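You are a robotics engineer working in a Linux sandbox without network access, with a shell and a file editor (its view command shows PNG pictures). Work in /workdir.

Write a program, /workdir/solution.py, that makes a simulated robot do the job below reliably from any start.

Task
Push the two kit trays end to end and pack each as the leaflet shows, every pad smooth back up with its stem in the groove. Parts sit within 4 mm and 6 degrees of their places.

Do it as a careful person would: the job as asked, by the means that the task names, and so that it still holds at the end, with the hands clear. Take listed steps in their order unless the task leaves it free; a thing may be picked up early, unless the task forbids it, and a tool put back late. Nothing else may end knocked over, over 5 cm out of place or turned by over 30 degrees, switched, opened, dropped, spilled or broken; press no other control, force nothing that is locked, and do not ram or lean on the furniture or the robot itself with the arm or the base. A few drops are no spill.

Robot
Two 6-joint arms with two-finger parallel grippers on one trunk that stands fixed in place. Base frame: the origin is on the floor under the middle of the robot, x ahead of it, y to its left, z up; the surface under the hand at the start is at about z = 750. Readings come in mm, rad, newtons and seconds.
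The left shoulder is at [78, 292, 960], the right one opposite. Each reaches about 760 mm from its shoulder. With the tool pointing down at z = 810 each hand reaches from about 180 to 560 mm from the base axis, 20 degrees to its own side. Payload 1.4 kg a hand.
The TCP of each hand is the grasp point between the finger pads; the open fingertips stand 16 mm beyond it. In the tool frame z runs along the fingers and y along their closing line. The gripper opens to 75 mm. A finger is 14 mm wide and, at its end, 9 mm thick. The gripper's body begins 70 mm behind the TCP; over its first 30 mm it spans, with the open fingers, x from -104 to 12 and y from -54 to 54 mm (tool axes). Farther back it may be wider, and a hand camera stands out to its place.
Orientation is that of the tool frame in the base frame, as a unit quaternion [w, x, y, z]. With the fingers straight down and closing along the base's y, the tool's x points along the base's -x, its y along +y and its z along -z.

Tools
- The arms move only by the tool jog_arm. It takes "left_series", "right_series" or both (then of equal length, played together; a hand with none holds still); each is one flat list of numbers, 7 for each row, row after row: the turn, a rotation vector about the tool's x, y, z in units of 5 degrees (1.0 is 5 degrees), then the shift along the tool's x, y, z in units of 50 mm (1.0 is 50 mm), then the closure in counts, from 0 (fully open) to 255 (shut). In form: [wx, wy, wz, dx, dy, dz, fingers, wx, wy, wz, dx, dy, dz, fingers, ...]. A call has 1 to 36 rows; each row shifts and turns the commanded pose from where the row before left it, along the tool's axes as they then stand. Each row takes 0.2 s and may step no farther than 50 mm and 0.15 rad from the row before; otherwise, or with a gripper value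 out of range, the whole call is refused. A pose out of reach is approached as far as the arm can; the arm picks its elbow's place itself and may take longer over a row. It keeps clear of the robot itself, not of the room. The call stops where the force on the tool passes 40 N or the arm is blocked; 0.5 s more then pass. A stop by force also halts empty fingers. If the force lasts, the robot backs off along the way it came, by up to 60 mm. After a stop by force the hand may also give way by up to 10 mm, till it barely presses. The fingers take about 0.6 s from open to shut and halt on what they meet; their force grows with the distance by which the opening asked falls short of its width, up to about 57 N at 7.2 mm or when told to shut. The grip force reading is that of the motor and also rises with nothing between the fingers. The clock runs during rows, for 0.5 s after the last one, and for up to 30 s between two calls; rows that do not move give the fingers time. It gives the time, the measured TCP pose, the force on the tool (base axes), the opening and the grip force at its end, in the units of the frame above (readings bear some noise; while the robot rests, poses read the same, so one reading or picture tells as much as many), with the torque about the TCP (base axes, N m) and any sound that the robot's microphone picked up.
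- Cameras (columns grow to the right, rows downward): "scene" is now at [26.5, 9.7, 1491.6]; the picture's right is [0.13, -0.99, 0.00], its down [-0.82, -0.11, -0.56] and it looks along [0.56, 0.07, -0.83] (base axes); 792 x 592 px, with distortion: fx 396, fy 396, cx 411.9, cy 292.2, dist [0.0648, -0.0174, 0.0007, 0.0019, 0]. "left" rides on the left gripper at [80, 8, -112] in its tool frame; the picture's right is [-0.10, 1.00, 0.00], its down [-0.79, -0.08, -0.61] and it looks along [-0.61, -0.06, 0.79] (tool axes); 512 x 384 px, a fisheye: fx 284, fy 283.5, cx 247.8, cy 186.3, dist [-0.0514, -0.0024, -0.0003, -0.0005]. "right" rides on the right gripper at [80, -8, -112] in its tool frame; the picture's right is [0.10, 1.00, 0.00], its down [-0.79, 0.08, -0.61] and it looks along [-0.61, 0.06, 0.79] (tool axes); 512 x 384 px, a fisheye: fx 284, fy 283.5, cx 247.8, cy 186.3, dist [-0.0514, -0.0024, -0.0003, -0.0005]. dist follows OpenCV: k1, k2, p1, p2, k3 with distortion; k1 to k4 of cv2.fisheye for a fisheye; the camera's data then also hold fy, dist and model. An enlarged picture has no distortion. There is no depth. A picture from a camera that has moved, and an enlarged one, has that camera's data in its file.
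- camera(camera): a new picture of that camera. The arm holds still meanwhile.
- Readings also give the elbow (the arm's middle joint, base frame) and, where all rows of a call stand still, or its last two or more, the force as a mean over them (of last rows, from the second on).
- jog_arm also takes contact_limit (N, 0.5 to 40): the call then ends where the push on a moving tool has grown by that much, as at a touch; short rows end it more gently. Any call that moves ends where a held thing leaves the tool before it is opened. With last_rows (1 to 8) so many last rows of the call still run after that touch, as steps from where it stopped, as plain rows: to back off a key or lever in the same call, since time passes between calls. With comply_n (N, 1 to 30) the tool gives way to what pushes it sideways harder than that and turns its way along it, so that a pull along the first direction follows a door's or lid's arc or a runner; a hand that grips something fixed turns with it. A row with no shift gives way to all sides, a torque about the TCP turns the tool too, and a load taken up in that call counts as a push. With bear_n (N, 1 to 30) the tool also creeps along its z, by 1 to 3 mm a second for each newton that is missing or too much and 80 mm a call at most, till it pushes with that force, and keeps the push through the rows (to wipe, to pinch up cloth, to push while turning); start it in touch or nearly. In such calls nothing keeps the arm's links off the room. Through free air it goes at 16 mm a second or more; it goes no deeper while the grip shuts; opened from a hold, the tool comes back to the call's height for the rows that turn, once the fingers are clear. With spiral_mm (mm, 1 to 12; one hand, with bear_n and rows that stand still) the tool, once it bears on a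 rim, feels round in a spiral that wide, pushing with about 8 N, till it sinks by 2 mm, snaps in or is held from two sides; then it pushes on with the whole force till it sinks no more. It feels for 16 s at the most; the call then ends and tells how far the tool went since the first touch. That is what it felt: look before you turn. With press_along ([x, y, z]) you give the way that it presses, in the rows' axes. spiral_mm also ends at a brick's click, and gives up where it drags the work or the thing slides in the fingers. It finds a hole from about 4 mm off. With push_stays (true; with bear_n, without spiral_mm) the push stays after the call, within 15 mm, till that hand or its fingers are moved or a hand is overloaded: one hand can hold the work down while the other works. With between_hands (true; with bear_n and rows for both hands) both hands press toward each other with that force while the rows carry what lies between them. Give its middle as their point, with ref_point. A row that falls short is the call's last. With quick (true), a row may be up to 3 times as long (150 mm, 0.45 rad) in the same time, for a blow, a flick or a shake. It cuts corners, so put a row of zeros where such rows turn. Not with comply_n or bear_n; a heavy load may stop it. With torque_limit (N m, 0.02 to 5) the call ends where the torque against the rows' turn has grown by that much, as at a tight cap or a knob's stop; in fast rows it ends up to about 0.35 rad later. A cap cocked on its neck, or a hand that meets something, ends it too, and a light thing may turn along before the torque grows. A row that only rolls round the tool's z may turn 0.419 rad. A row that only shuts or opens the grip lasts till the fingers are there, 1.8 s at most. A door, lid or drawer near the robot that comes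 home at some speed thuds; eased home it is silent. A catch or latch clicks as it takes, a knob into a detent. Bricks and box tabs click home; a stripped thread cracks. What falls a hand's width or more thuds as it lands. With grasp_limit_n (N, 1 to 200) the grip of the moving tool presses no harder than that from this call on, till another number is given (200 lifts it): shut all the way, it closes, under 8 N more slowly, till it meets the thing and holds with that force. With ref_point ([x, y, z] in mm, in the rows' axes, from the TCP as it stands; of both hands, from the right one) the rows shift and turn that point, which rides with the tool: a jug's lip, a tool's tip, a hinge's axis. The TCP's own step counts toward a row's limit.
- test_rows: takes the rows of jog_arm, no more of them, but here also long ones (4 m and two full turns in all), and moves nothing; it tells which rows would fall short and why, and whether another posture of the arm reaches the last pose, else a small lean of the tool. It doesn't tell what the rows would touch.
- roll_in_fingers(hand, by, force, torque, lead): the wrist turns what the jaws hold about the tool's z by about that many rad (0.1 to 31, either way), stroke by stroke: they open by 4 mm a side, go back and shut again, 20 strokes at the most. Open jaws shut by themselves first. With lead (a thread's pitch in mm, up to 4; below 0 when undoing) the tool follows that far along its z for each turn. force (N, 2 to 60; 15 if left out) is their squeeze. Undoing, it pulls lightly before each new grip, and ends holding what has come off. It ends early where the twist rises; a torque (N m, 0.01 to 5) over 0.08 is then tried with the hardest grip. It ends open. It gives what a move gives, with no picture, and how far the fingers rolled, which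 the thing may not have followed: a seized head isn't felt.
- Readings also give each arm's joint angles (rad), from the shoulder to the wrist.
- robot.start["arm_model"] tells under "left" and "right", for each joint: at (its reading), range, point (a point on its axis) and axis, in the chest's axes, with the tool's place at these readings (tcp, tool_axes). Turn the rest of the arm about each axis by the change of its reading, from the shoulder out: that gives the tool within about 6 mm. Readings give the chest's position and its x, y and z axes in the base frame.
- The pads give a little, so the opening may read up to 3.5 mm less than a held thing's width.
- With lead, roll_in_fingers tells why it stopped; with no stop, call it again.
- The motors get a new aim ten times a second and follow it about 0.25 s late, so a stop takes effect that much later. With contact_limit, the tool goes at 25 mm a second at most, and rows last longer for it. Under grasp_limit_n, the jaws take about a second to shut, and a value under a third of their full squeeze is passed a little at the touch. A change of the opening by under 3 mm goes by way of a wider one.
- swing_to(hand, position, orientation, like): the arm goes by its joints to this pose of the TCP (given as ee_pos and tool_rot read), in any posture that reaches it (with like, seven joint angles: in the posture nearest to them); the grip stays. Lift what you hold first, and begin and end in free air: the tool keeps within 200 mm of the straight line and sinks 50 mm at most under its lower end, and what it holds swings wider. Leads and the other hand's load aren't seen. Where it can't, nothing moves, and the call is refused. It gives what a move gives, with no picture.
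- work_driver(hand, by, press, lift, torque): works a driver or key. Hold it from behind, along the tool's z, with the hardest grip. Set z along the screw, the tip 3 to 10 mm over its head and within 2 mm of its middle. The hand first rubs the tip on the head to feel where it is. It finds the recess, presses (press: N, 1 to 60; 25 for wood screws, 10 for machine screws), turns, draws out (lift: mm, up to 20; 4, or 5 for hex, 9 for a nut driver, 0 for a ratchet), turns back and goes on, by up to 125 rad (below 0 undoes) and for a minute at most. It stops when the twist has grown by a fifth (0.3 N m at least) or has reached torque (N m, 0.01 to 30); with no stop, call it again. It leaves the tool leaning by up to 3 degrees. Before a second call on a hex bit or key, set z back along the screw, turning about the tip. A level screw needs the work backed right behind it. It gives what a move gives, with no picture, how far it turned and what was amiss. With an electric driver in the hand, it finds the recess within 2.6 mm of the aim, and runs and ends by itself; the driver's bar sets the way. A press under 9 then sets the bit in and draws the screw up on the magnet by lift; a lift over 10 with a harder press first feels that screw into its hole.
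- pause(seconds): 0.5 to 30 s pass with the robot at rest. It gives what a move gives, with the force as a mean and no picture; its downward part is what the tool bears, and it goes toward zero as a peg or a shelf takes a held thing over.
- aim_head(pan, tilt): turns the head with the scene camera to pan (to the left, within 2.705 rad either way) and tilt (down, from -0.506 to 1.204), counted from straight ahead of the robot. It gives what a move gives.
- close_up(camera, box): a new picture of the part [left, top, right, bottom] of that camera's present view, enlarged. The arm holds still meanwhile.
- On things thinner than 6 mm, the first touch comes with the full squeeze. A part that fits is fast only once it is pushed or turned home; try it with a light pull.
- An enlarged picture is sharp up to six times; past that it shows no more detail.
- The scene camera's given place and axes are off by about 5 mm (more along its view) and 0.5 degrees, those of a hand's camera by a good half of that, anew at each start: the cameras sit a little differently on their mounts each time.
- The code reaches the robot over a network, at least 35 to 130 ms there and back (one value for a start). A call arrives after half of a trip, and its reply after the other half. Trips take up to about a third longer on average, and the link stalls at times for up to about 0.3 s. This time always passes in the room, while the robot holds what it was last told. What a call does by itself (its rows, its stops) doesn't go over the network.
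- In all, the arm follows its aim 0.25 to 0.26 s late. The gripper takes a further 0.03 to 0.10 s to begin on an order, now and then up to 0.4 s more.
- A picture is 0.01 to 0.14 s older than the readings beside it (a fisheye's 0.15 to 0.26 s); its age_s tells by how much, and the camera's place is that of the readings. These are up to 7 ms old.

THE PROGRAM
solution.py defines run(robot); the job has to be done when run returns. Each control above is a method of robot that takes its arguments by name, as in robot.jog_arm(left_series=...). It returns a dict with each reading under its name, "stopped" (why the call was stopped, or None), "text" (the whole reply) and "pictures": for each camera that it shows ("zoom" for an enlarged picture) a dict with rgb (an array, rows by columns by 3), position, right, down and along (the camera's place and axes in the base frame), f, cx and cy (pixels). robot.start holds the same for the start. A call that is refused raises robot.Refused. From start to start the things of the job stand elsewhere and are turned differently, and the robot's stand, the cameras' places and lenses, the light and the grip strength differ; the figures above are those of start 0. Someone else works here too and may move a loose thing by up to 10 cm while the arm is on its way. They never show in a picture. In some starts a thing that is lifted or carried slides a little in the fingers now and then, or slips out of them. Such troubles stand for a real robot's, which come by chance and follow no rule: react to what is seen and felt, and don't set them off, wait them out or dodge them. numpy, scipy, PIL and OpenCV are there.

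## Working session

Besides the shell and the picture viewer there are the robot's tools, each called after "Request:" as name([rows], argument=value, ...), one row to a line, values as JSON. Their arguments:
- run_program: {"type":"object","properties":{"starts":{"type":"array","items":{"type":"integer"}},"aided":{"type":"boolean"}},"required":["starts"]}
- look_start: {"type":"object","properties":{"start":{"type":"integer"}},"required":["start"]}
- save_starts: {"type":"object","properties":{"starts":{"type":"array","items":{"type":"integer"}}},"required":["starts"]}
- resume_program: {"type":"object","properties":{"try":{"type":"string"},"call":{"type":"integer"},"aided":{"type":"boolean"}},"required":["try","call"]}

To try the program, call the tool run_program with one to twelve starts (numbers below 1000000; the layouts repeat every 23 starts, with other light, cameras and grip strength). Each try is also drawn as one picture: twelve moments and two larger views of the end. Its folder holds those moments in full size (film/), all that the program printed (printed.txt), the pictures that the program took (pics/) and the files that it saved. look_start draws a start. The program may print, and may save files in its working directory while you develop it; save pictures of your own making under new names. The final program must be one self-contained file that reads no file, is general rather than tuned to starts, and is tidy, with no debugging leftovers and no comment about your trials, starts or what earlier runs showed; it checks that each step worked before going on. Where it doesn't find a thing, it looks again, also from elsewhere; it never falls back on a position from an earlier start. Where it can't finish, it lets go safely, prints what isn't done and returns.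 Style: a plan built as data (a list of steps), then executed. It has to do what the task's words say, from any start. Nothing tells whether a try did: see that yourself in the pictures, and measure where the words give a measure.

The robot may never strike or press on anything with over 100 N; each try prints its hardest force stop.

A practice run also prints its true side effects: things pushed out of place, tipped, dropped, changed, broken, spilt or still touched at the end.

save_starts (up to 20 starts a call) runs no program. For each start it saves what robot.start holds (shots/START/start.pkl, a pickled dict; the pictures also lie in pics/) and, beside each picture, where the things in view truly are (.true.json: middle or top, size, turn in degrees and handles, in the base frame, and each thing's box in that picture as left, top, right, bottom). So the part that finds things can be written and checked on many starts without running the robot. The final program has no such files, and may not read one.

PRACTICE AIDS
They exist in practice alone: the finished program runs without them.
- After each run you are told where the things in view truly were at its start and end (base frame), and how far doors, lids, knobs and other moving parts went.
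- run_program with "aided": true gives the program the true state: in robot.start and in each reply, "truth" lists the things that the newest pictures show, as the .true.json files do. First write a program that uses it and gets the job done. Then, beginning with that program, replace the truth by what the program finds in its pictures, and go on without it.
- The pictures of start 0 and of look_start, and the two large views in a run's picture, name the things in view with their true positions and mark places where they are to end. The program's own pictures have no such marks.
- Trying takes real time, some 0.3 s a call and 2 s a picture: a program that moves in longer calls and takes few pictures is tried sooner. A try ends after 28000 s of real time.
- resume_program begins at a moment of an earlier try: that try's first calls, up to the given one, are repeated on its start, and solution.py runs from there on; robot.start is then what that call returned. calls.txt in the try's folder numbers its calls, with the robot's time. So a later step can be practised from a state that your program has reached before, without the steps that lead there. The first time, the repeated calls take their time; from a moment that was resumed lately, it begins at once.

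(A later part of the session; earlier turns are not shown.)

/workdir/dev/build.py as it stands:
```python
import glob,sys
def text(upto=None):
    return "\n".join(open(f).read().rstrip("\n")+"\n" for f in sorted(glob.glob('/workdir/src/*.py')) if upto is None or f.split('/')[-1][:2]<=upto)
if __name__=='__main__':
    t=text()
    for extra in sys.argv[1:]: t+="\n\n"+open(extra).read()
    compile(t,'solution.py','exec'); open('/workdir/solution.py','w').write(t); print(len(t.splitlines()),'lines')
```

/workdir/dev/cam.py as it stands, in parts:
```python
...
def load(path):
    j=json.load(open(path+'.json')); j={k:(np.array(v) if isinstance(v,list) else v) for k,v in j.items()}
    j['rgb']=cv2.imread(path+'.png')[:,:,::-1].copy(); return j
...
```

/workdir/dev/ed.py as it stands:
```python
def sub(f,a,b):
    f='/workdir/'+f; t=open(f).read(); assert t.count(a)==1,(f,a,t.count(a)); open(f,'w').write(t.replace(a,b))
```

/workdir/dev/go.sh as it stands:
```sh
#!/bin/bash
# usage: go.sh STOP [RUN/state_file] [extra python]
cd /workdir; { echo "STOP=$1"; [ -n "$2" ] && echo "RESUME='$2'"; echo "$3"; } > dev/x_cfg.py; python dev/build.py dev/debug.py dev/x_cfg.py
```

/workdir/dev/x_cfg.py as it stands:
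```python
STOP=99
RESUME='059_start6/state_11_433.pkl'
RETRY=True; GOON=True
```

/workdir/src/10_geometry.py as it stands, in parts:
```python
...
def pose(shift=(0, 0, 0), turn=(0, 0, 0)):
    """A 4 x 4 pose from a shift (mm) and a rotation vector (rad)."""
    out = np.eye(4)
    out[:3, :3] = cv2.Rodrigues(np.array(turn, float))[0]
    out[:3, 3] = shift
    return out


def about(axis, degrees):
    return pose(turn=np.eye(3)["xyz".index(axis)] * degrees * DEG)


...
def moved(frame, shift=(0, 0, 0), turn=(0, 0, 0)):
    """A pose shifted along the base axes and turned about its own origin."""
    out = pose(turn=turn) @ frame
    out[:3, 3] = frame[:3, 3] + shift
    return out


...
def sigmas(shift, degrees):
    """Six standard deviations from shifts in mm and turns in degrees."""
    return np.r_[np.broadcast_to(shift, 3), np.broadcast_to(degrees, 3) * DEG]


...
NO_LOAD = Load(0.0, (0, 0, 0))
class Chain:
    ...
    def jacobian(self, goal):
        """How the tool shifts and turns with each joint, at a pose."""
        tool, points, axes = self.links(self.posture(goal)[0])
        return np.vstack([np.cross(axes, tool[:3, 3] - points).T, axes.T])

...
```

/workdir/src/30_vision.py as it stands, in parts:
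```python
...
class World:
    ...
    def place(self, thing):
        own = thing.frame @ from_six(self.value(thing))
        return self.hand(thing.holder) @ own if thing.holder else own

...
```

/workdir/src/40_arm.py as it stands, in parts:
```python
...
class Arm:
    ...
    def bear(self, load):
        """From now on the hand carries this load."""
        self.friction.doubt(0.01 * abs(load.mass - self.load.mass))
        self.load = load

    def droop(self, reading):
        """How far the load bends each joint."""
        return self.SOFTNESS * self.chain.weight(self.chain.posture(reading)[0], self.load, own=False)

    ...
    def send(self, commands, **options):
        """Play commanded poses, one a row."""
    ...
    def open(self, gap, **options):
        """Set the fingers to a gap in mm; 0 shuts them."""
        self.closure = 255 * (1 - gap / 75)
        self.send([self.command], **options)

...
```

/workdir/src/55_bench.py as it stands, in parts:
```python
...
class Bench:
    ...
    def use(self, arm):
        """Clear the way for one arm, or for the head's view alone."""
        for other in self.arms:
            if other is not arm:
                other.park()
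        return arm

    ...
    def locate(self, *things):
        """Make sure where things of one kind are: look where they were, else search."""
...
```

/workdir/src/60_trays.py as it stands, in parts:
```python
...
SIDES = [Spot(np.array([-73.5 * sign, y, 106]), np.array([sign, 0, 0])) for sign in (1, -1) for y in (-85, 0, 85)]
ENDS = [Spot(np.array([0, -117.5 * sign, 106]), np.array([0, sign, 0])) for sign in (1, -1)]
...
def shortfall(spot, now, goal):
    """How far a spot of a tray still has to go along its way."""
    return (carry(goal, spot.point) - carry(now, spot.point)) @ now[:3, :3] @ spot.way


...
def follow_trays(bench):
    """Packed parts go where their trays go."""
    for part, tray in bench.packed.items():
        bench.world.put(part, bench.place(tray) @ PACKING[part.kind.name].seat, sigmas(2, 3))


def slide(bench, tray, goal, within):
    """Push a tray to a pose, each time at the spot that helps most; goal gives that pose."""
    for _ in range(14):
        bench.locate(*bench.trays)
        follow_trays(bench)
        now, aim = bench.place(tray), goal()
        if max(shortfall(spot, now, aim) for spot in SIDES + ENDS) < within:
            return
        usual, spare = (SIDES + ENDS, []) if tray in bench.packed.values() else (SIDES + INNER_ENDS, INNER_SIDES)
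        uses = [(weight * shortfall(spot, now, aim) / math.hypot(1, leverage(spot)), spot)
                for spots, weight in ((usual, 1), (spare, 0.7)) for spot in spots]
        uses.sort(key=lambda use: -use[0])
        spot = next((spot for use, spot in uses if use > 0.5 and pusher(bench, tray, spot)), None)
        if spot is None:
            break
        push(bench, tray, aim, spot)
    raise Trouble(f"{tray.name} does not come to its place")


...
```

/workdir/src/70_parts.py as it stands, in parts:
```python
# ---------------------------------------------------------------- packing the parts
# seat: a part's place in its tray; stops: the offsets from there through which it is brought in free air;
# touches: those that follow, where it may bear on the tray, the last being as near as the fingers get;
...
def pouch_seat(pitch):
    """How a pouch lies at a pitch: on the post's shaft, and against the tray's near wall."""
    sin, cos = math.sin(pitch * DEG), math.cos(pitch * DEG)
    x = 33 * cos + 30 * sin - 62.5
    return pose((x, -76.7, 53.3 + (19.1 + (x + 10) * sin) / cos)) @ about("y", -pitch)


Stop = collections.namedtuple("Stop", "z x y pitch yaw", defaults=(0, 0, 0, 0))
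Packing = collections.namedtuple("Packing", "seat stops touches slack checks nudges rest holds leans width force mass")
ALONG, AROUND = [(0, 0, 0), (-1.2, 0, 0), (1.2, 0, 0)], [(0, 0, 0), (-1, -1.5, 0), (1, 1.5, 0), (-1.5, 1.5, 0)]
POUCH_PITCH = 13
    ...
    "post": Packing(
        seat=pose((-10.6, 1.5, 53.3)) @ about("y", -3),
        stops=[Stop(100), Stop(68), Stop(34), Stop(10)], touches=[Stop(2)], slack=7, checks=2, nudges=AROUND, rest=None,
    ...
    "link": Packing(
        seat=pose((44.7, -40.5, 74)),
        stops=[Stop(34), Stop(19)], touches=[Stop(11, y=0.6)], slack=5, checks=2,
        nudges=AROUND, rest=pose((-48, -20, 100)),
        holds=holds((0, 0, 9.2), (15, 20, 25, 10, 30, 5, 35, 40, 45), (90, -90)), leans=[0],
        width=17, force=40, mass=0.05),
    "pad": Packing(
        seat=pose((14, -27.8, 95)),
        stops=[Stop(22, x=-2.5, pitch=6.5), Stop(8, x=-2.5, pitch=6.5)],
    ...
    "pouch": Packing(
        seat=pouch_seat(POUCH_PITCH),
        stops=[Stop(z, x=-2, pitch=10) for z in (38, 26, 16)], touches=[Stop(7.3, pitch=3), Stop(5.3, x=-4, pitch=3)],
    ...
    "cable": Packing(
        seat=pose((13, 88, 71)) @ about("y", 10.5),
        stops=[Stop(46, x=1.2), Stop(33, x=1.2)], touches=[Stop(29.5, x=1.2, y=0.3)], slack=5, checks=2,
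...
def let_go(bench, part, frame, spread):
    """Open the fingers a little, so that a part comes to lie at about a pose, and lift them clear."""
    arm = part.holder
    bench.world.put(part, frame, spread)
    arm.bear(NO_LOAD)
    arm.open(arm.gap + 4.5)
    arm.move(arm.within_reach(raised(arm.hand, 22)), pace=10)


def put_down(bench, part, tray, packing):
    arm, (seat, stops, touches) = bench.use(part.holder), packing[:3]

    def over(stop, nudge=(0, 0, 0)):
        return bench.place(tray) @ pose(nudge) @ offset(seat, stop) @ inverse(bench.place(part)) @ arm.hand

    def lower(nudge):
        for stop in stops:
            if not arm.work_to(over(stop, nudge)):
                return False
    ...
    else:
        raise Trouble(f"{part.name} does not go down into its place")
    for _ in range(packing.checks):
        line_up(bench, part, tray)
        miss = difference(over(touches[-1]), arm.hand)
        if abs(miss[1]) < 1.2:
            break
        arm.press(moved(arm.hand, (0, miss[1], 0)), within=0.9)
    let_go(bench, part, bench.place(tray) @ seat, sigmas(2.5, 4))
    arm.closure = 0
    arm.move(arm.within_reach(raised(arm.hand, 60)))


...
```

```bash
cd /workdir; for k in post cable; do grep -h -A1 "PACKED $k" runs/059*/log.txt | grep -v '^--' | paste - - | sed -E 's/ tray \[[^]]*\]//; s/ +/ /g; s/PACKED //; s/packed (post|cable) //; s/belief //' | cut -c1-150; done
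```

```text
 post 1 off [6.6, 0.5, -2.9, 1.2, 2.4, -0.3]	 true [-1. -2. 55.] err [ 4.6 3.9 -3.2] yaw -1.0 tilt 90 z [ 7. 102.]
 post 2 off [1.9, 0.3, -0.1, 0.0, 0.7, -0.5]	 true [ 1.1 3. 55. ] err [-2.3 -1.2 -0.4] yaw -1.0 tilt 90 z [ 7. 102.]
 post 1 off [2.6, -2.0, -2.9, 0.5, -0.2, -0.8]	 true [-1. -1. 55.] err [ 0.6 0.4 -3. ] yaw -1.0 tilt 90 z [ 7. 102.]
 post 2 off [-0.5, 2.6, 0.0, 0.6, 0.5, 0.3]	 true [-2.9 5.1 55. ] err [-0.8 -1. -0.4] yaw 0.0 tilt 90 z [ 7. 102.]
 post 1 off [-1.5, -2.1, 1.7, 1.3, 3.4, -0.9]	 true [-0.9 -2. 55. ] err [-3.7 1.3 0.9] yaw -2.0 tilt 90 z [ 7. 102.]
 post 2 off [1.3, -0.3, -0.0, 0.5, 1.1, 0.4]	 true [-1. 2. 55.] err [-0.8 -0.8 -0.4] yaw -1.0 tilt 90 z [ 7. 102.]
 post 2 off [1.6, 0.4, 0.4, 0.5, 1.6, -0.1]	 true [-1. 2. 55.] err [-0.6 -0.1 -0.1] yaw -1.0 tilt 90 z [ 7. 102.]
 post 1 off [1.5, 0.5, -0.2, 0.4, 0.5, 0.5]	 true [-1. 2. 55.] err [-0.7 0.1 -0.5] yaw -1.0 tilt 90 z [ 7. 102.]
 post 1 off [-1.1, -2.7, -0.3, -0.4, -0.7, -1.2]	 true [-3. -1.1 55. ] err [-1.3 -0.2 -0.6] yaw -1.0 tilt 90 z [ 7. 102.]
 post 2 off [-0.6, -0.6, 1.0, 1.4, 0.4, 1.9]	 true [-1.1 3. 55. ] err [-2.7 -1.8 0.6] yaw 0.0 tilt 90 z [ 7. 102.]
 post 1 off [2.2, -0.3, -0.3, -0.1, 0.9, -0.2]	 true [-0.1 2. 55. ] err [-0.8 -0.9 -0.6] yaw -1.0 tilt 90 z [ 7. 102.]
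 post 2 off [-2.4, -1.0, -0.4, 0.9, -6.8, 0.2]	 true [-4.1 1.9 56. ] err [-1.7 -1.4 -1. ] yaw -180.0 tilt 90 z [ 4. 108.]
 post 1 off [0.9, -3.0, -1.5, 0.5, 1.5, -0.6]	 true [-1.9 -2.1 55. ] err [-0.2 0.5 -2. ] yaw -1.0 tilt 90 z [ 7. 102.]
 post 2 off [3.5, 1.9, -1.3, 0.3, -1.6, -0.5]	 true [-0.1 4. 55. ] err [ 0.4 -0.7 -1.2] yaw -1.0 tilt 90 z [ 9. 101.]
 post 1 off [-0.4, -2.8, 2.0, -1.2, 2.5, -1.5]	 true [-1. -1. 55.] err [-2.6 -0.4 1.4] yaw -1.0 tilt 90 z [ 7. 102.]
 post 2 off [2.9, -0.2, -0.4, 0.6, 1.7, 0.7]	 true [-0.1 2. 55. ] err [-0.2 -0.6 -0.7] yaw 0.0 tilt 90 z [ 7. 102.]
 cable 1 off [1.6, -0.3, 2.3, 0.2, 1.0, -0.4]	 true [17. 88. 78.] err [-1.1 0.5 1.9] yaw -1.0 tilt 11 z [61. 95.]
 cable 2 off [1.4, -6.1, 3.0, -1.0, 0.7, 5.5]	 true [16. 83. 77.] err [-0.2 -0.2 3.7] yaw 6.0 tilt 11 z [60. 95.]
 cable 2 off [2.2, 0.6, 2.8, 0.0, 0.4, 0.1]	 true [17.6 88.7 78. ] err [-1.1 0.7 2.3] yaw 0.0 tilt 11 z [61. 95.]
 cable 1 off [1.8, -2.4, 1.1, -1.2, 0.8, 0.1]	 true [14.5 85.8 78. ] err [1.3 0.7 0.7] yaw 1.0 tilt 11 z [61. 95.]
 cable 2 off [0.1, -2.5, 4.8, 0.1, 0.9, 4.3]	 true [16.5 86. 78. ] err [-1.8 0.2 4.7] yaw 5.0 tilt 11 z [60. 95.]
 cable 1 off [1.7, -3.3, 1.0, 1.4, 0.8, 3.7]	 true [16.5 84.3 78. ] err [-0.8 1. 0.7] yaw 4.0 tilt 11 z [60. 95.]
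 cable 1 off [1.1, 0.2, 4.2, -1.4, 0.2, 0.6]	 true [16.5 88.3 78. ] err [-0.8 0.8 3.9] yaw 1.0 tilt 11 z [61. 95.]
 cable 2 off [-0.0, 0.0, 0.0, 0.0, 0.0, 0.0]	 true [15. 82. 82.] err [-1.2 6.8 -4. ] yaw 8.0 tilt 90 z [ 59. 104.]
 cable 1 off [-0.7, 0.4, 5.5, -0.6, 0.9, -0.4]	 true [16.9 88.6 77. ] err [-2.7 0.7 6.5] yaw -1.0 tilt 11 z [61. 94.]
 cable 2 off [1.2, -3.0, 0.3, -0.8, -0.2, 3.1]	 true [15. 85.6 78. ] err [-0.1 0.3 0.1] yaw 3.0 tilt 11 z [60. 95.]
 cable 2 off [0.9, 1.2, 2.1, -0.4, 0.6, 0.1]	 true [15.3 89.9 78. ] err [-0.2 0.1 1.8] yaw 0.0 tilt 11 z [61. 95.]
 cable 1 off [-0.7, -0.2, 0.4, -0.7, -0.2, 2.5]	 true [14.4 89.3 78. ] err [-1.4 -0.6 0.5] yaw 2.0 tilt 11 z [61. 95.]
 cable 1 off [2.1, -0.8, 3.2, 1.0, 0.7, 0.1]	 true [18. 87.7 78. ] err [-1.4 0.2 2.8] yaw 0.0 tilt 11 z [61. 95.]
 cable 2 off [1.6, -3.6, 0.7, -0.1, 0.3, 4.0]	 true [15.1 84.6 78. ] err [0.4 0.6 0.4] yaw 4.0 tilt 11 z [60. 95.]
```

```bash
cd /workdir; for f in runs/*/log.txt; do n=$(grep -c "STOPPED.*held thing left" $f); p=$(grep -c "^ pick " $f); s=$(grep -c "slipped out" $f); [ $p -gt 3 -o $n -gt 0 ] && echo -n "$(basename $(dirname $f) | sed s/_start/:/) p$p x$n s$s | "; done; echo; grep -n -v "^  v\|settle\|hand in thing\|REPLY\|belief" runs/059_start18/log.txt | sed -n '/== 13/,/== 14/p' | cut -c1-170 | head -60
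```

```text
039:0 p12 x0 s0 | 039:1 p11 x0 s0 | 039:17 p11 x0 s0 | 039:5 p21 x0 s0 | 039:6 p11 x0 s0 | 039:9 p11 x0 s0 | 045:1 p0 x1 s0 | 048:0 p8 x0 s0 | 048:11 p11 x2 s0 | 048:18 p13 x0 s0 | 048:22 p20 x1 s0 | 048:3 p14 x0 s0 | 048:5 p15 x0 s0 | 048:6 p11 x0 s0 | 048:7 p12 x0 s0 | 059:10 p11 x2 s0 | 059:18 p13 x2 s0 | 059:3 p13 x1 s0 | 059:4 p11 x0 s0 | 059:5 p11 x0 s0 | 059:6 p11 x1 s0 | 059:7 p7 x0 s0 | 059:8 p12 x0 s0 | 062:6 p6 x0 s0 | 
555:== 13 pack a cable into the left tray call 637 t 737 real 1467
562: push tray 1 at [-73.5  85. ] way [1 0] need 8.4 from [430.3, -85.3, 750.3, 0.0, 0.1, 3.0]
581:  -> left -2.3 at [437.3, -86.8, 750.2, 0.0, 0.1, 0.5]
586: push tray 2 at [  0.  117.5] way [ 0 -1] need 3.4 from [426.9, 152.4, 750.1, 0.0, -0.0, 1.1]
604:  -> left 0.4 at [427.6, 149.4, 750.2, 0.0, -0.0, 0.9]
607: push tray 2 at [-73.5 -85. ] way [1 0] need 1.7 from [427.4, 149.4, 750.2, 0.0, -0.0, 0.9]
614:  -> left 0.6 at [428.3, 150.7, 750.2, 0.0, -0.0, 1.1]
617: push tray 2 at [  0.  117.5] way [ 0 -1] need 1.2 from [427.5, 150.5, 750.2, 0.0, -0.0, 0.9]
623:  -> left -0.0 at [427.2, 149.2, 750.2, 0.0, -0.0, 0.9]
626: push tray 2 at [-73.5 -85. ] way [1 0] need 1.7 from [427.2, 149.3, 750.2, 0.0, -0.0, 0.9]
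648:  -> left -0.3 at [428.3, 151.3, 750.2, 0.0, -0.0, 1.5]
651: push tray 2 at [-73.5 -85. ] way [1 0] need 1.6 from [426.9, 150.0, 750.2, 0.0, -0.0, 1.2]
667:  -> left 0.2 at [427.9, 151.6, 750.2, 0.0, -0.0, 1.4]
670: push tray 2 at [-73.5 -85. ] way [1 0] need 2.0 from [426.7, 150.0, 750.2, 0.0, -0.0, 1.0]
686:  -> left 0.5 at [427.6, 150.9, 750.2, 0.0, -0.0, 1.4]
689: push tray 2 at [-73.5 -85. ] way [1 0] need 2.1 from [426.4, 150.6, 750.2, 0.0, -0.0, 1.1]
705:  -> left -0.3 at [427.8, 151.6, 750.2, 0.0, -0.0, 1.7]
708: push tray 2 at [  0.  117.5] way [ 0 -1] need 2.1 from [426.6, 151.5, 750.2, 0.0, -0.0, 1.4]
714:  -> left -0.3 at [426.2, 149.1, 750.2, 0.0, -0.0, 1.4]
717: push tray 2 at [-73.5 -85. ] way [1 0] need 1.8 from [426.3, 149.1, 750.2, 0.0, -0.0, 1.4]
733:  -> left 0.6 at [427.1, 150.9, 750.2, 0.0, -0.0, 1.6]
736: push tray 2 at [-73.5 -85. ] way [1 0] need 1.7 from [426.4, 149.6, 750.2, 0.0, -0.0, 1.4]
758:  -> left 0.3 at [427.1, 150.8, 750.2, 0.0, -0.0, 1.8]
761: push tray 2 at [-73.5 -85. ] way [1 0] need 1.6 from [426.1, 150.6, 750.2, 0.0, -0.0, 1.6]
783:  -> left 0.5 at [426.7, 151.3, 750.2, 0.0, -0.0, 1.9]
786: push tray 2 at [  0.  117.5] way [ 0 -1] need 1.9 from [425.9, 151.3, 750.2, 0.0, -0.0, 1.7]
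792:  -> left -0.4 at [425.6, 149.0, 750.2, 0.0, -0.0, 1.7]
795: push tray 2 at [-73.5   0. ] way [1 0] need 1.6 from [425.7, 149.0, 750.2, 0.0, -0.0, 1.7]
819:  -> left 0.7 at [426.6, 149.2, 750.1, 0.0, -0.0, 1.5]
822: pick cable 1 right room 19 at [469.5, -307.6, 756.0, 0.4, -0.3, -94.1] grip [2.6, 0.5, 20.0, 0.0, -5.0, 0.0]
827:  open 0: gap 18.2 force 21.5 hand moved [-0.2, -0.5, 0.3, -0.1, 0.1, -0.0]
828:  lifted gap 18.2 F [-0.6  0.3 -1.7] lead [-12.5 -10.5 -22.1  10.9  -5.1 -10. ] bias [ -9.2   4.7 -15.5   7.1  -5.1  -5.9] band [ 4.7 13.6  6.6  4.6  5.4  5.9]
829:  STOPPED stopped in row 11 (right hand): the held thing left the tool; the commanded pose is now the measured one
831:pack a cable into the left tray: the right arm was stopped (stopped in row 11 (right hand): the held thing left the tool; the commanded pose is now the measured one)
832:  MOVED call 905 kit cable bundle [ 474. -305.  764.] -> [ 469. -371.  763.] yaw -90.0 tilt 7 z [749.0, 776.0]
837: pick cable 2 right room 19 at [525.0, -309.8, 756.1, -0.1, -0.1, -90.5] grip [2.6, 0.5, 20.0, 0.0, -5.0, 0.0]
842:  open 0: gap 18.6 force 23.2 hand moved [-0.3, -2.9, -1.8, -0.2, 0.1, 0.1]
843:  lifted gap 18.6 F [-1.3  0.8 -1.8] lead [  0.8 -17.1  -6.5   1.7  -0.4  -4.1] bias [ 1.6  0.  -1.4 -3.5 -0.3 -3.8] band [ 5.  15.3  6.   4.8  5.9  5.8]
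857:  press r x1 [0.0, -0.1, 0.2, 0.1, -0.3, -0.1] F [0.1 0.1 1.4]
858:  release at [0.1, -0.1, 0.1, 0.1, -0.3, -0.1] F [0.1 0.1 1.4]
861:  open 22: gap 22.2 force 0.0 hand moved [-0.2, 0.2, -0.9, -0.0, 0.1, 0.5]
862: pick cable 2 left room 19 at [450.0, -114.0, 854.7, 0.0, 0.1, 1.9] grip [-6.4, 1.7, 20.6, -3.9, -35.0, 1.2]
867:  open 0: gap 17.9 force 21.5 hand moved [0.6, 1.0, -0.3, 0.4, -0.1, -0.0]
868:  lifted gap 17.9 F [-4.3  4.8 -2.2] lead [ -4.3   5.1 -28.9  10.4   4.   -9.2] bias [ -1.3  -5.7 -14.5  -0.8   7.4  -8.6] band [ 4.4 11.2  8.9  7.   7.7  5.3]
882:  press l x1 [0.3, 0.1, 0.8, -0.0, -0.4, -0.1] F [ 1.2 -0.4  1.7]
888:  release at [-4.3, 0.1, 28.4, 0.2, -1.3, -0.1] F [ 1.2 -0.4  1.7]
890:  MOVED call 954 kit cable bundle [450. 241. 854.] -> [452. 240. 828.] yaw 1.0 tilt 11 z [811.0, 845.0]
892:  open 22: gap 21.7 force 0.1 hand moved [0.5, -0.9, -0.0, -0.3, -0.1, 0.2]
898: PACKED cable 2 off [2.2, 0.6, 2.8, 0.0, 0.4, 0.1] tray [426.8, 149.3, 750.1, 0.0, -0.0, 1.4]
900:== 14 pack a cable into the right tray call 958 t 1032 real 2127
```

```bash
cd /workdir; for r in 059_start3 048_start11 059_start18; do echo "## $r"; grep -v "^  v\|settle\|hand in thing\|REPLY\|press" runs/$r/log.txt | grep -B3 -A7 "STOPPED.*held thing left" | cut -c1-150 | sed 's/; the commanded.*//' | head -24; done
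```

```text
## 059_start3
== 13 pack a cable into the left tray call 514 t 649 real 1112
 pick cable 2 right room 16 at [529.9, -435.3, 756.0, 0.0, -0.1, -81.3] grip [-4.9, 0.5, 20.9, 0.0, -30.0, 0.0]
  open 0: gap 15.3 force 23.4 hand moved [4.3, -0.4, 3.5, 0.2, -0.8, 0.2]
  STOPPED stopped in row 4 (right hand): the held thing left the tool
pack a cable into the left tray: the right arm was stopped (stopped in row 4 (right hand): the held thing left the tool
 pick cable 2 right room 17 at [531.7, -432.0, 756.0, 0.2, -0.5, -89.5] grip [-4.9, 0.5, 20.9, 0.0, -30.0, 0.0]
  open 0: gap 17.1 force 21.1 hand moved [0.1, -0.1, 0.1, 0.0, -0.0, -0.2]
  lifted gap 17.1 F [-0.9 -1.1 -1.6] lead [ -3.2 -13.  -11.5  -1.1  -4.7  -1.2] bias [ 0.4  1.5 -2.8 -3.7  3.3  2.2] band [ 4.5 14.1  7.8  4.1  7.7  5
    belief cable true [ 12.1 -31.6 153. ] belief err [1.6 0.5 1.8] yaw 0.0 tilt 1 z [144. 162.]
    belief cable true [ 11.9 -26.6 126. ] belief err [0.9 0.4 1.5] yaw 1.0 tilt 1 z [117. 134.]
  release at [1.6, 1.2, 2.0, 0.3, -0.3, 0.0] F [3.3 4.1 1.6]
## 048_start11
 pick post 2 right room 22 at [575.0, -244.2, 801.2, -0.1, 0.6, 0.1] grip [-3.8, 44.9, 38.9, 0.0, -38.0, 0.0]
  open 0: gap 24.5 force 50.0 hand moved [-0.1, -0.2, -0.7, -0.2, 0.0, -0.2]
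  lifted gap 24.5 F [ 0.   0.1 -5.1] lead [ -4.9 -19.5  -4.7  11.1  -7.    3.2] bias [-1.7 -5.8  3.6  0.9 -0.9 -2.2] band [ 3.6 12.2  8.7  8.6  5.6  5
  STOPPED stopped in row 13 (right hand): the held thing left the tool
pack a post into the right tray: the right arm was stopped (stopped in row 13 (right hand): the held thing left the tool
  open 6: gap 5.9 force 0.1 hand moved [2.4, 0.8, 0.4, 0.0, -0.1, -0.1]
  MOVED call 144 kit tray [ 376. -165.  801.] -> [ 352. -168.  801.] yaw -88.0 tilt 0 z [750.0, 853.0]
  MOVED call 144 kit post [ 568. -246.  804.] -> [ 467. -185.  800.] yaw -177.0 tilt 92 z [738.0, 863.0]
VISION missed 1 post head
VISION missed 1 post hand
VISION missed 1 post hand
--
    belief link true [ 43.7 -41.2 116. ] belief err [-0.2 -1.5 -0.4] yaw -90.0 tilt 1 z [107. 125.]
    belief link true [ 48.7 -37.2 123. ] belief err [ 0.  -0.7  0.2] yaw -90.0 tilt 1 z [114. 132.]
pack a link into the left tray: the right hand did not get to its place
  STOPPED stopped in row 17 (right hand): the held thing left the tool
  SOUND heard: thud
pack a link into the left tray: the right arm was stopped (stopped in row 17 (right hand): the held thing left the tool
  SOUND heard: thud
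  open 6: gap 5.9 force 0.0 hand moved [-0.1, -0.3, -0.0, 0.0, -0.0, -0.1]
  MOVED call 417 kit link arm [ 192. -557.  976.] -> [-679. -479.    8.] yaw 122.0 tilt 0 z [0.0, 16.0]
VISION missed 1 link head
VISION missed 1 link hand
## 059_start18
 pick post 1 left room 22 at [607.1, 199.3, 799.7, 0.1, 1.4, 0.5] grip [-3.8, 44.9, 38.9, 0.0, -38.0, 0.0]
  open 0: gap 24.3 force 50.1 hand moved [-0.1, -0.2, -0.3, -0.1, 0.0, -0.0]
  lifted gap 0.0 F [ 0.  -0.6 -2.1] lead [-2.3 -0.8 20.2 19.  -1.7 -2.7] bias [ 0.3  9.6 13.8  9.   2.3 -0.6] band [ 3.9 12.   9.3  7.9  6.8  6.2]
  STOPPED stopped in row 2 (left hand): the held thing left the tool
pack a post into the left tray: the left arm was stopped (stopped in row 2 (left hand): the held thing left the tool
  MOVED call 141 kit post [618. 199. 804.] -> [618. 206. 804.] yaw 0.0 tilt 90 z [755.0, 853.0]
 pick post 1 left room 20 at [605.9, 207.0, 799.7, 0.2, 0.9, 0.4] grip [-3.8, 44.9, 38.9, 0.0, -38.0, 0.0]
  open 0: gap 24.6 force 50.2 hand moved [0.5, -0.1, -1.0, -0.0, -0.1, -0.0]
  lifted gap 24.6 F [-0.8 -0.7 -5.3] lead [ -2.8 -25.8 -14.1  14.3  -5.2  -4.1] bias [ 0.2 -9.3 -6.6  3.4 -9.5  1.6] band [ 4.2 14.5  8.7  9.1  6.2  6
    belief post true [ -7.9   6.1 174. ] belief err [ 0.  -0.8 -0.3] yaw -32.0 tilt 89 z [126. 223.]
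    belief post true [ -2.   0. 157.] belief err [-0.1  0.1 -0.6] yaw -8.0 tilt 90 z [110. 203.]
--
 pick cable 1 right room 19 at [469.5, -307.6, 756.0, 0.4, -0.3, -94.1] grip [2.6, 0.5, 20.0, 0.0, -5.0, 0.0]
  open 0: gap 18.2 force 21.5 hand moved [-0.2, -0.5, 0.3, -0.1, 0.1, -0.0]
  lifted gap 18.2 F [-0.6  0.3 -1.7] lead [-12.5 -10.5 -22.1  10.9  -5.1 -10. ] bias [ -9.2   4.7 -15.5   7.1  -5.1  -5.9] band [ 4.7 13.6  6.6  4.6  
  STOPPED stopped in row 11 (right hand): the held thing left the tool
pack a cable into the left tray: the right arm was stopped (stopped in row 11 (right hand): the held thing left the tool
  MOVED call 905 kit cable bundle [ 474. -305.  764.] -> [ 469. -371.  763.] yaw -90.0 tilt 7 z [749.0, 776.0]
 pick cable 2 right room 19 at [525.0, -309.8, 756.1, -0.1, -0.1, -90.5] grip [2.6, 0.5, 20.0, 0.0, -5.0, 0.0]
  open 0: gap 18.6 force 23.2 hand moved [-0.3, -2.9, -1.8, -0.2, 0.1, 0.1]
  lifted gap 18.6 F [-1.3  0.8 -1.8] lead [  0.8 -17.1  -6.5   1.7  -0.4  -4.1] bias [ 1.6  0.  -1.4 -3.5 -0.3 -3.8] band [ 5.  15.3  6.   4.8  5.9  5
    belief cable true [ 12.9 -31.5 152. ] belief err [0.1 1.1 0.9] yaw -2.0 tilt 1 z [143. 161.]
    belief cable true [ 14.  -28.5 126. ] belief err [0.3 0.5 0.3] yaw -1.0 tilt 1 z [116. 135.]
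```

```bash
cd /workdir/dev; python - <<'EOF'
from ed import sub
sub('src/40_arm.py','''        """Set the fingers to a gap in mm; 0 shuts them."""
        self.closure = 255 * (1 - gap / 75)
        self.send([self.command], **options)''','''        """Set the fingers to a gap in mm, 0 to shut them; in the same row the arm stops bearing a load."""
        relief = self.chain.jacobian(self.reading) @ self.droop(self.reading)
        self.bear(NO_LOAD)
        self.closure = 255 * (1 - gap / 75)
        self.send([moved(self.command, relief[:3], relief[3:])], **options)''')
sub('src/70_parts.py','''    arm.bear(NO_LOAD)
    arm.open(arm.gap + 4.5)''','''    arm.open(arm.gap + 4.5)''')
sub('src/70_parts.py','(15, 20, 25, 10, 30, 5, 35, 40, 45), (90, -90)','(15, 20, 25, 10, 30, 5, 35, 0, 40, 45, -5), (90, -90)')
sub('src/70_parts.py','"seat stops touches slack checks nudges rest holds leans width force mass"','"seat play stops touches slack checks nudges rest holds leans width force mass"')
sub('src/70_parts.py',"# seat: a part's place in its tray; stops:","# seat: a part's place in its tray; play: how it may lie there; stops:")
sub('src/70_parts.py','seat=pose((-10.6, 1.5, 53.3)) @ about("y", -3),','seat=pose((-10.2, 2, 53.3)) @ about("y", -2), play=sigmas((1.2, 3, 0.6), (0.4, 5, 0.7)),')
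sub('src/70_parts.py','seat=pose((44.7, -40.5, 74)),','seat=pose((44.7, -40.5, 74)), play=sigmas((1.5, 2, 0.7), (1, 2, 1.5)),')
sub('src/70_parts.py','seat=pose((14, -27.8, 95)),','seat=pose((14, -27.8, 95)), play=sigmas((2, 2, 0.7), (1, 1, 2)),')
sub('src/70_parts.py','seat=pouch_seat(POUCH_PITCH),','seat=pouch_seat(POUCH_PITCH), play=sigmas(2.5, 4),')
sub('src/70_parts.py','seat=pose((13, 88, 71)) @ about("y", 10.5),','seat=pose((13, 88, 71)) @ about("y", 10.5), play=sigmas((2.5, 3.5, 1), (3, 1.5, 4)),')
sub('src/70_parts.py','let_go(bench, part, bench.place(tray) @ seat, sigmas(2.5, 4))','let_go(bench, part, bench.place(tray) @ seat, packing.play)')
sub('src/70_parts.py','arm, (seat, stops, touches) = bench.use(part.holder), packing[:3]','arm, seat, stops, touches = bench.use(part.holder), packing.seat, packing.stops, packing.touches')
sub('src/60_trays.py','''def slide(bench, tray, goal, within):
    """Push a tray to a pose, each time at the spot that helps most; goal gives that pose."""
    for _ in range(14):
        bench.locate(*bench.trays)
        follow_trays(bench)
        now, aim = bench.place(tray), goal()
        if max(shortfall(spot, now, aim) for spot in SIDES + ENDS) < within:
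            return''','''def slide(bench, tray, goal, within):
    """Push a tray to a pose, each time at the spot that helps most; goal gives that pose."""
    for pushes in range(14):
        bench.locate(*bench.trays)
        follow_trays(bench)
        now, aim = bench.place(tray), goal()
        if max(shortfall(spot, now, aim) for spot in SIDES + ENDS) < within + 0.15 * pushes:
            return''')
EOF
cd ..; grep -n "arm.bear(NO_LOAD)" src/*.py; grep -h "ROW" runs/06*/log.txt | cut -c1-120; sed -n '/== 2/,/== 3/p' runs/059_start6/log.txt | grep "push\|left" | cut -c1-130; sed -n '/== 2/,/== 3/p' runs/059_start3/log.txt | grep "push\|left" | cut -c1-130
```

```text
src/90_plan.py:33:            arm.bear(NO_LOAD)
== 11 straighten the left pouch call 433 t 0 real 1 ROW [-0.1 -0.6  0.5]
== 12 straighten the right pouch call 441 t 544 real 23 ROW [-0.2 -0.6  0.5]
== 13 pack a cable into the left tray call 469 t 583 real 110 ROW [-0.2 -0.6  0.5]
== 14 pack a cable into the right tray call 560 t 746 real 346 ROW [-0.  -0.5  0.5]
== 2 push the trays end to end call 42 t 49 real 98
 push tray 1 at [73.5 85. ] way [-1  0] need 20.1 from [384.1, 95.9, 750.3, 0.1, -0.1, -11.2]
  -> left -1.0 at [372.9, 96.2, 750.3, 0.1, -0.1, -5.9]
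 push tray 1 at [-73.5 -85. ] way [1 0] need 19.0 from [372.9, 96.4, 750.4, 0.1, -0.1, -5.8]
  -> left 0.3 at [384.2, 98.4, 750.4, 0.1, -0.1, -0.3]
 push tray 1 at [  0 105] way [0 1] need 11.1 from [384.7, 97.2, 750.4, 0.1, -0.1, -0.3]
  -> left -1.0 at [384.3, 109.2, 750.5, 0.1, -0.1, -1.5]
 push tray 2 at [  0 105] way [0 1] need 70.7 from [394.3, -207.7, 749.9, -0.1, 0.3, 9.0]
  -> left -0.2 at [380.0, -137.7, 749.8, -0.1, 0.3, 7.1]
 push tray 2 at [ 73.5 -85. ] way [-1  0] need 16.5 from [380.1, -137.6, 749.8, -0.1, 0.3, 7.1]
  -> left -0.9 at [371.0, -137.4, 750.0, -0.1, 0.2, 2.1]
 push tray 2 at [-73.5  85. ] way [1 0] need 11.2 from [371.1, -137.4, 750.1, -0.1, 0.2, 2.1]
  -> left -2.3 at [379.2, -137.6, 750.0, -0.1, 0.2, -1.4]
 push tray 2 at [  0 105] way [0 1] need 9.7 from [377.1, -135.4, 750.1, -0.1, 0.2, -0.4]
  -> left 0.0 at [376.4, -125.7, 750.0, -0.1, 0.2, -0.8]
 push tray 2 at [-73.5  85. ] way [1 0] need 2.3 from [376.4, -125.7, 750.0, -0.1, 0.2, -0.8]
  -> left -2.1 at [379.8, -126.8, 750.0, -0.1, 0.2, -1.5]
 push tray 2 at [-73.5  85. ] way [1 0] need 1.5 from [377.8, -125.1, 750.0, -0.1, 0.2, -0.7]
  -> left -2.2 at [380.1, -127.0, 750.0, -0.1, 0.2, -1.6]
 push tray 2 at [-73.5  85. ] way [1 0] need 1.5 from [377.8, -124.6, 750.0, -0.1, 0.2, -0.8]
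  -> left -2.8 at [380.5, -126.0, 750.0, -0.1, 0.2, -1.8]
== 3 pack a post into the left tray call 161 t 200 real 333
== 2 push the trays end to end call 89 t 136 real 219
 push tray 2 at [  0 105] way [0 1] need 25.0 from [415.3, 83.1, 750.2, 0.0, 0.0, 1.1]
  -> left -1.7 at [412.9, 110.2, 750.3, 0.0, -0.0, -2.0]
 push tray 2 at [-73.5   0. ] way [1 0] need 9.6 from [412.9, 110.4, 750.3, 0.0, -0.0, -2.0]
  -> left -1.3 at [423.6, 109.8, 750.2, 0.1, 0.0, -2.0]
 push tray 1 at [73.5  0. ] way [-1  0] need 42.0 from [458.0, -171.0, 750.0, 0.1, -0.1, 2.9]
  -> left 0.6 at [416.8, -173.1, 750.0, 0.1, -0.1, 3.3]
 push tray 1 at [  0 105] way [0 1] need 36.8 from [416.9, -173.0, 750.0, 0.1, -0.1, 3.2]
  -> left 0.4 at [413.2, -136.4, 750.1, 0.1, -0.1, 1.8]
 push tray 1 at [-73.5  85. ] way [1 0] need 6.5 from [413.2, -136.4, 750.1, 0.1, -0.1, 1.7]
  -> left 0.3 at [416.1, -138.9, 750.1, 0.1, -0.1, -0.4]
 push tray 1 at [ 73.5 -85. ] way [-1  0] need 6.9 from [416.7, -137.2, 750.1, 0.1, -0.1, -0.1]
  -> left 0.3 at [412.9, -136.8, 750.1, 0.1, -0.1, -2.0]
 push tray 1 at [  0 105] way [0 1] need 10.7 from [413.0, -136.7, 750.1, 0.1, -0.1, -2.0]
  -> left -0.0 at [412.6, -125.9, 750.1, 0.1, -0.1, -3.0]
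 push tray 1 at [-73.5 -85. ] way [1 0] need 1.5 from [412.6, -126.0, 750.1, 0.1, -0.1, -3.1]
  -> left -0.7 at [414.0, -125.9, 750.1, 0.1, -0.1, -2.5]
== 3 pack a post into the left tray call 187 t 238 real 403
```

```bash
cd /workdir; dev/go.sh 99 "" "RETRY=True; GOON=True"; cd dev; python mock.py 7 12 | cut -c1-300
```

```text
1979 lines
7 calls 222 rows 1729 p p p p p post:l21/30 post:r21/30 link:r18/-0 link:r27/12 link:r14/12 pad:l21/12 pad:l16/30 pouch:r31/-0 pouch:r14/15 skip skip cable:r33/20 cable:l35/20 cable:r31/20 skip skip
12 calls 218 rows 1748 p p p p post:l21/30 post:r21/30 link:r14/-0 link:l29/12 link:r15/8 pad:l21/12 pad:l34/30 pouch:r26/-0 pouch:r17/5 skip skip cable:r16/20 cable:l35/20 cable:r87/20 skip skip
```

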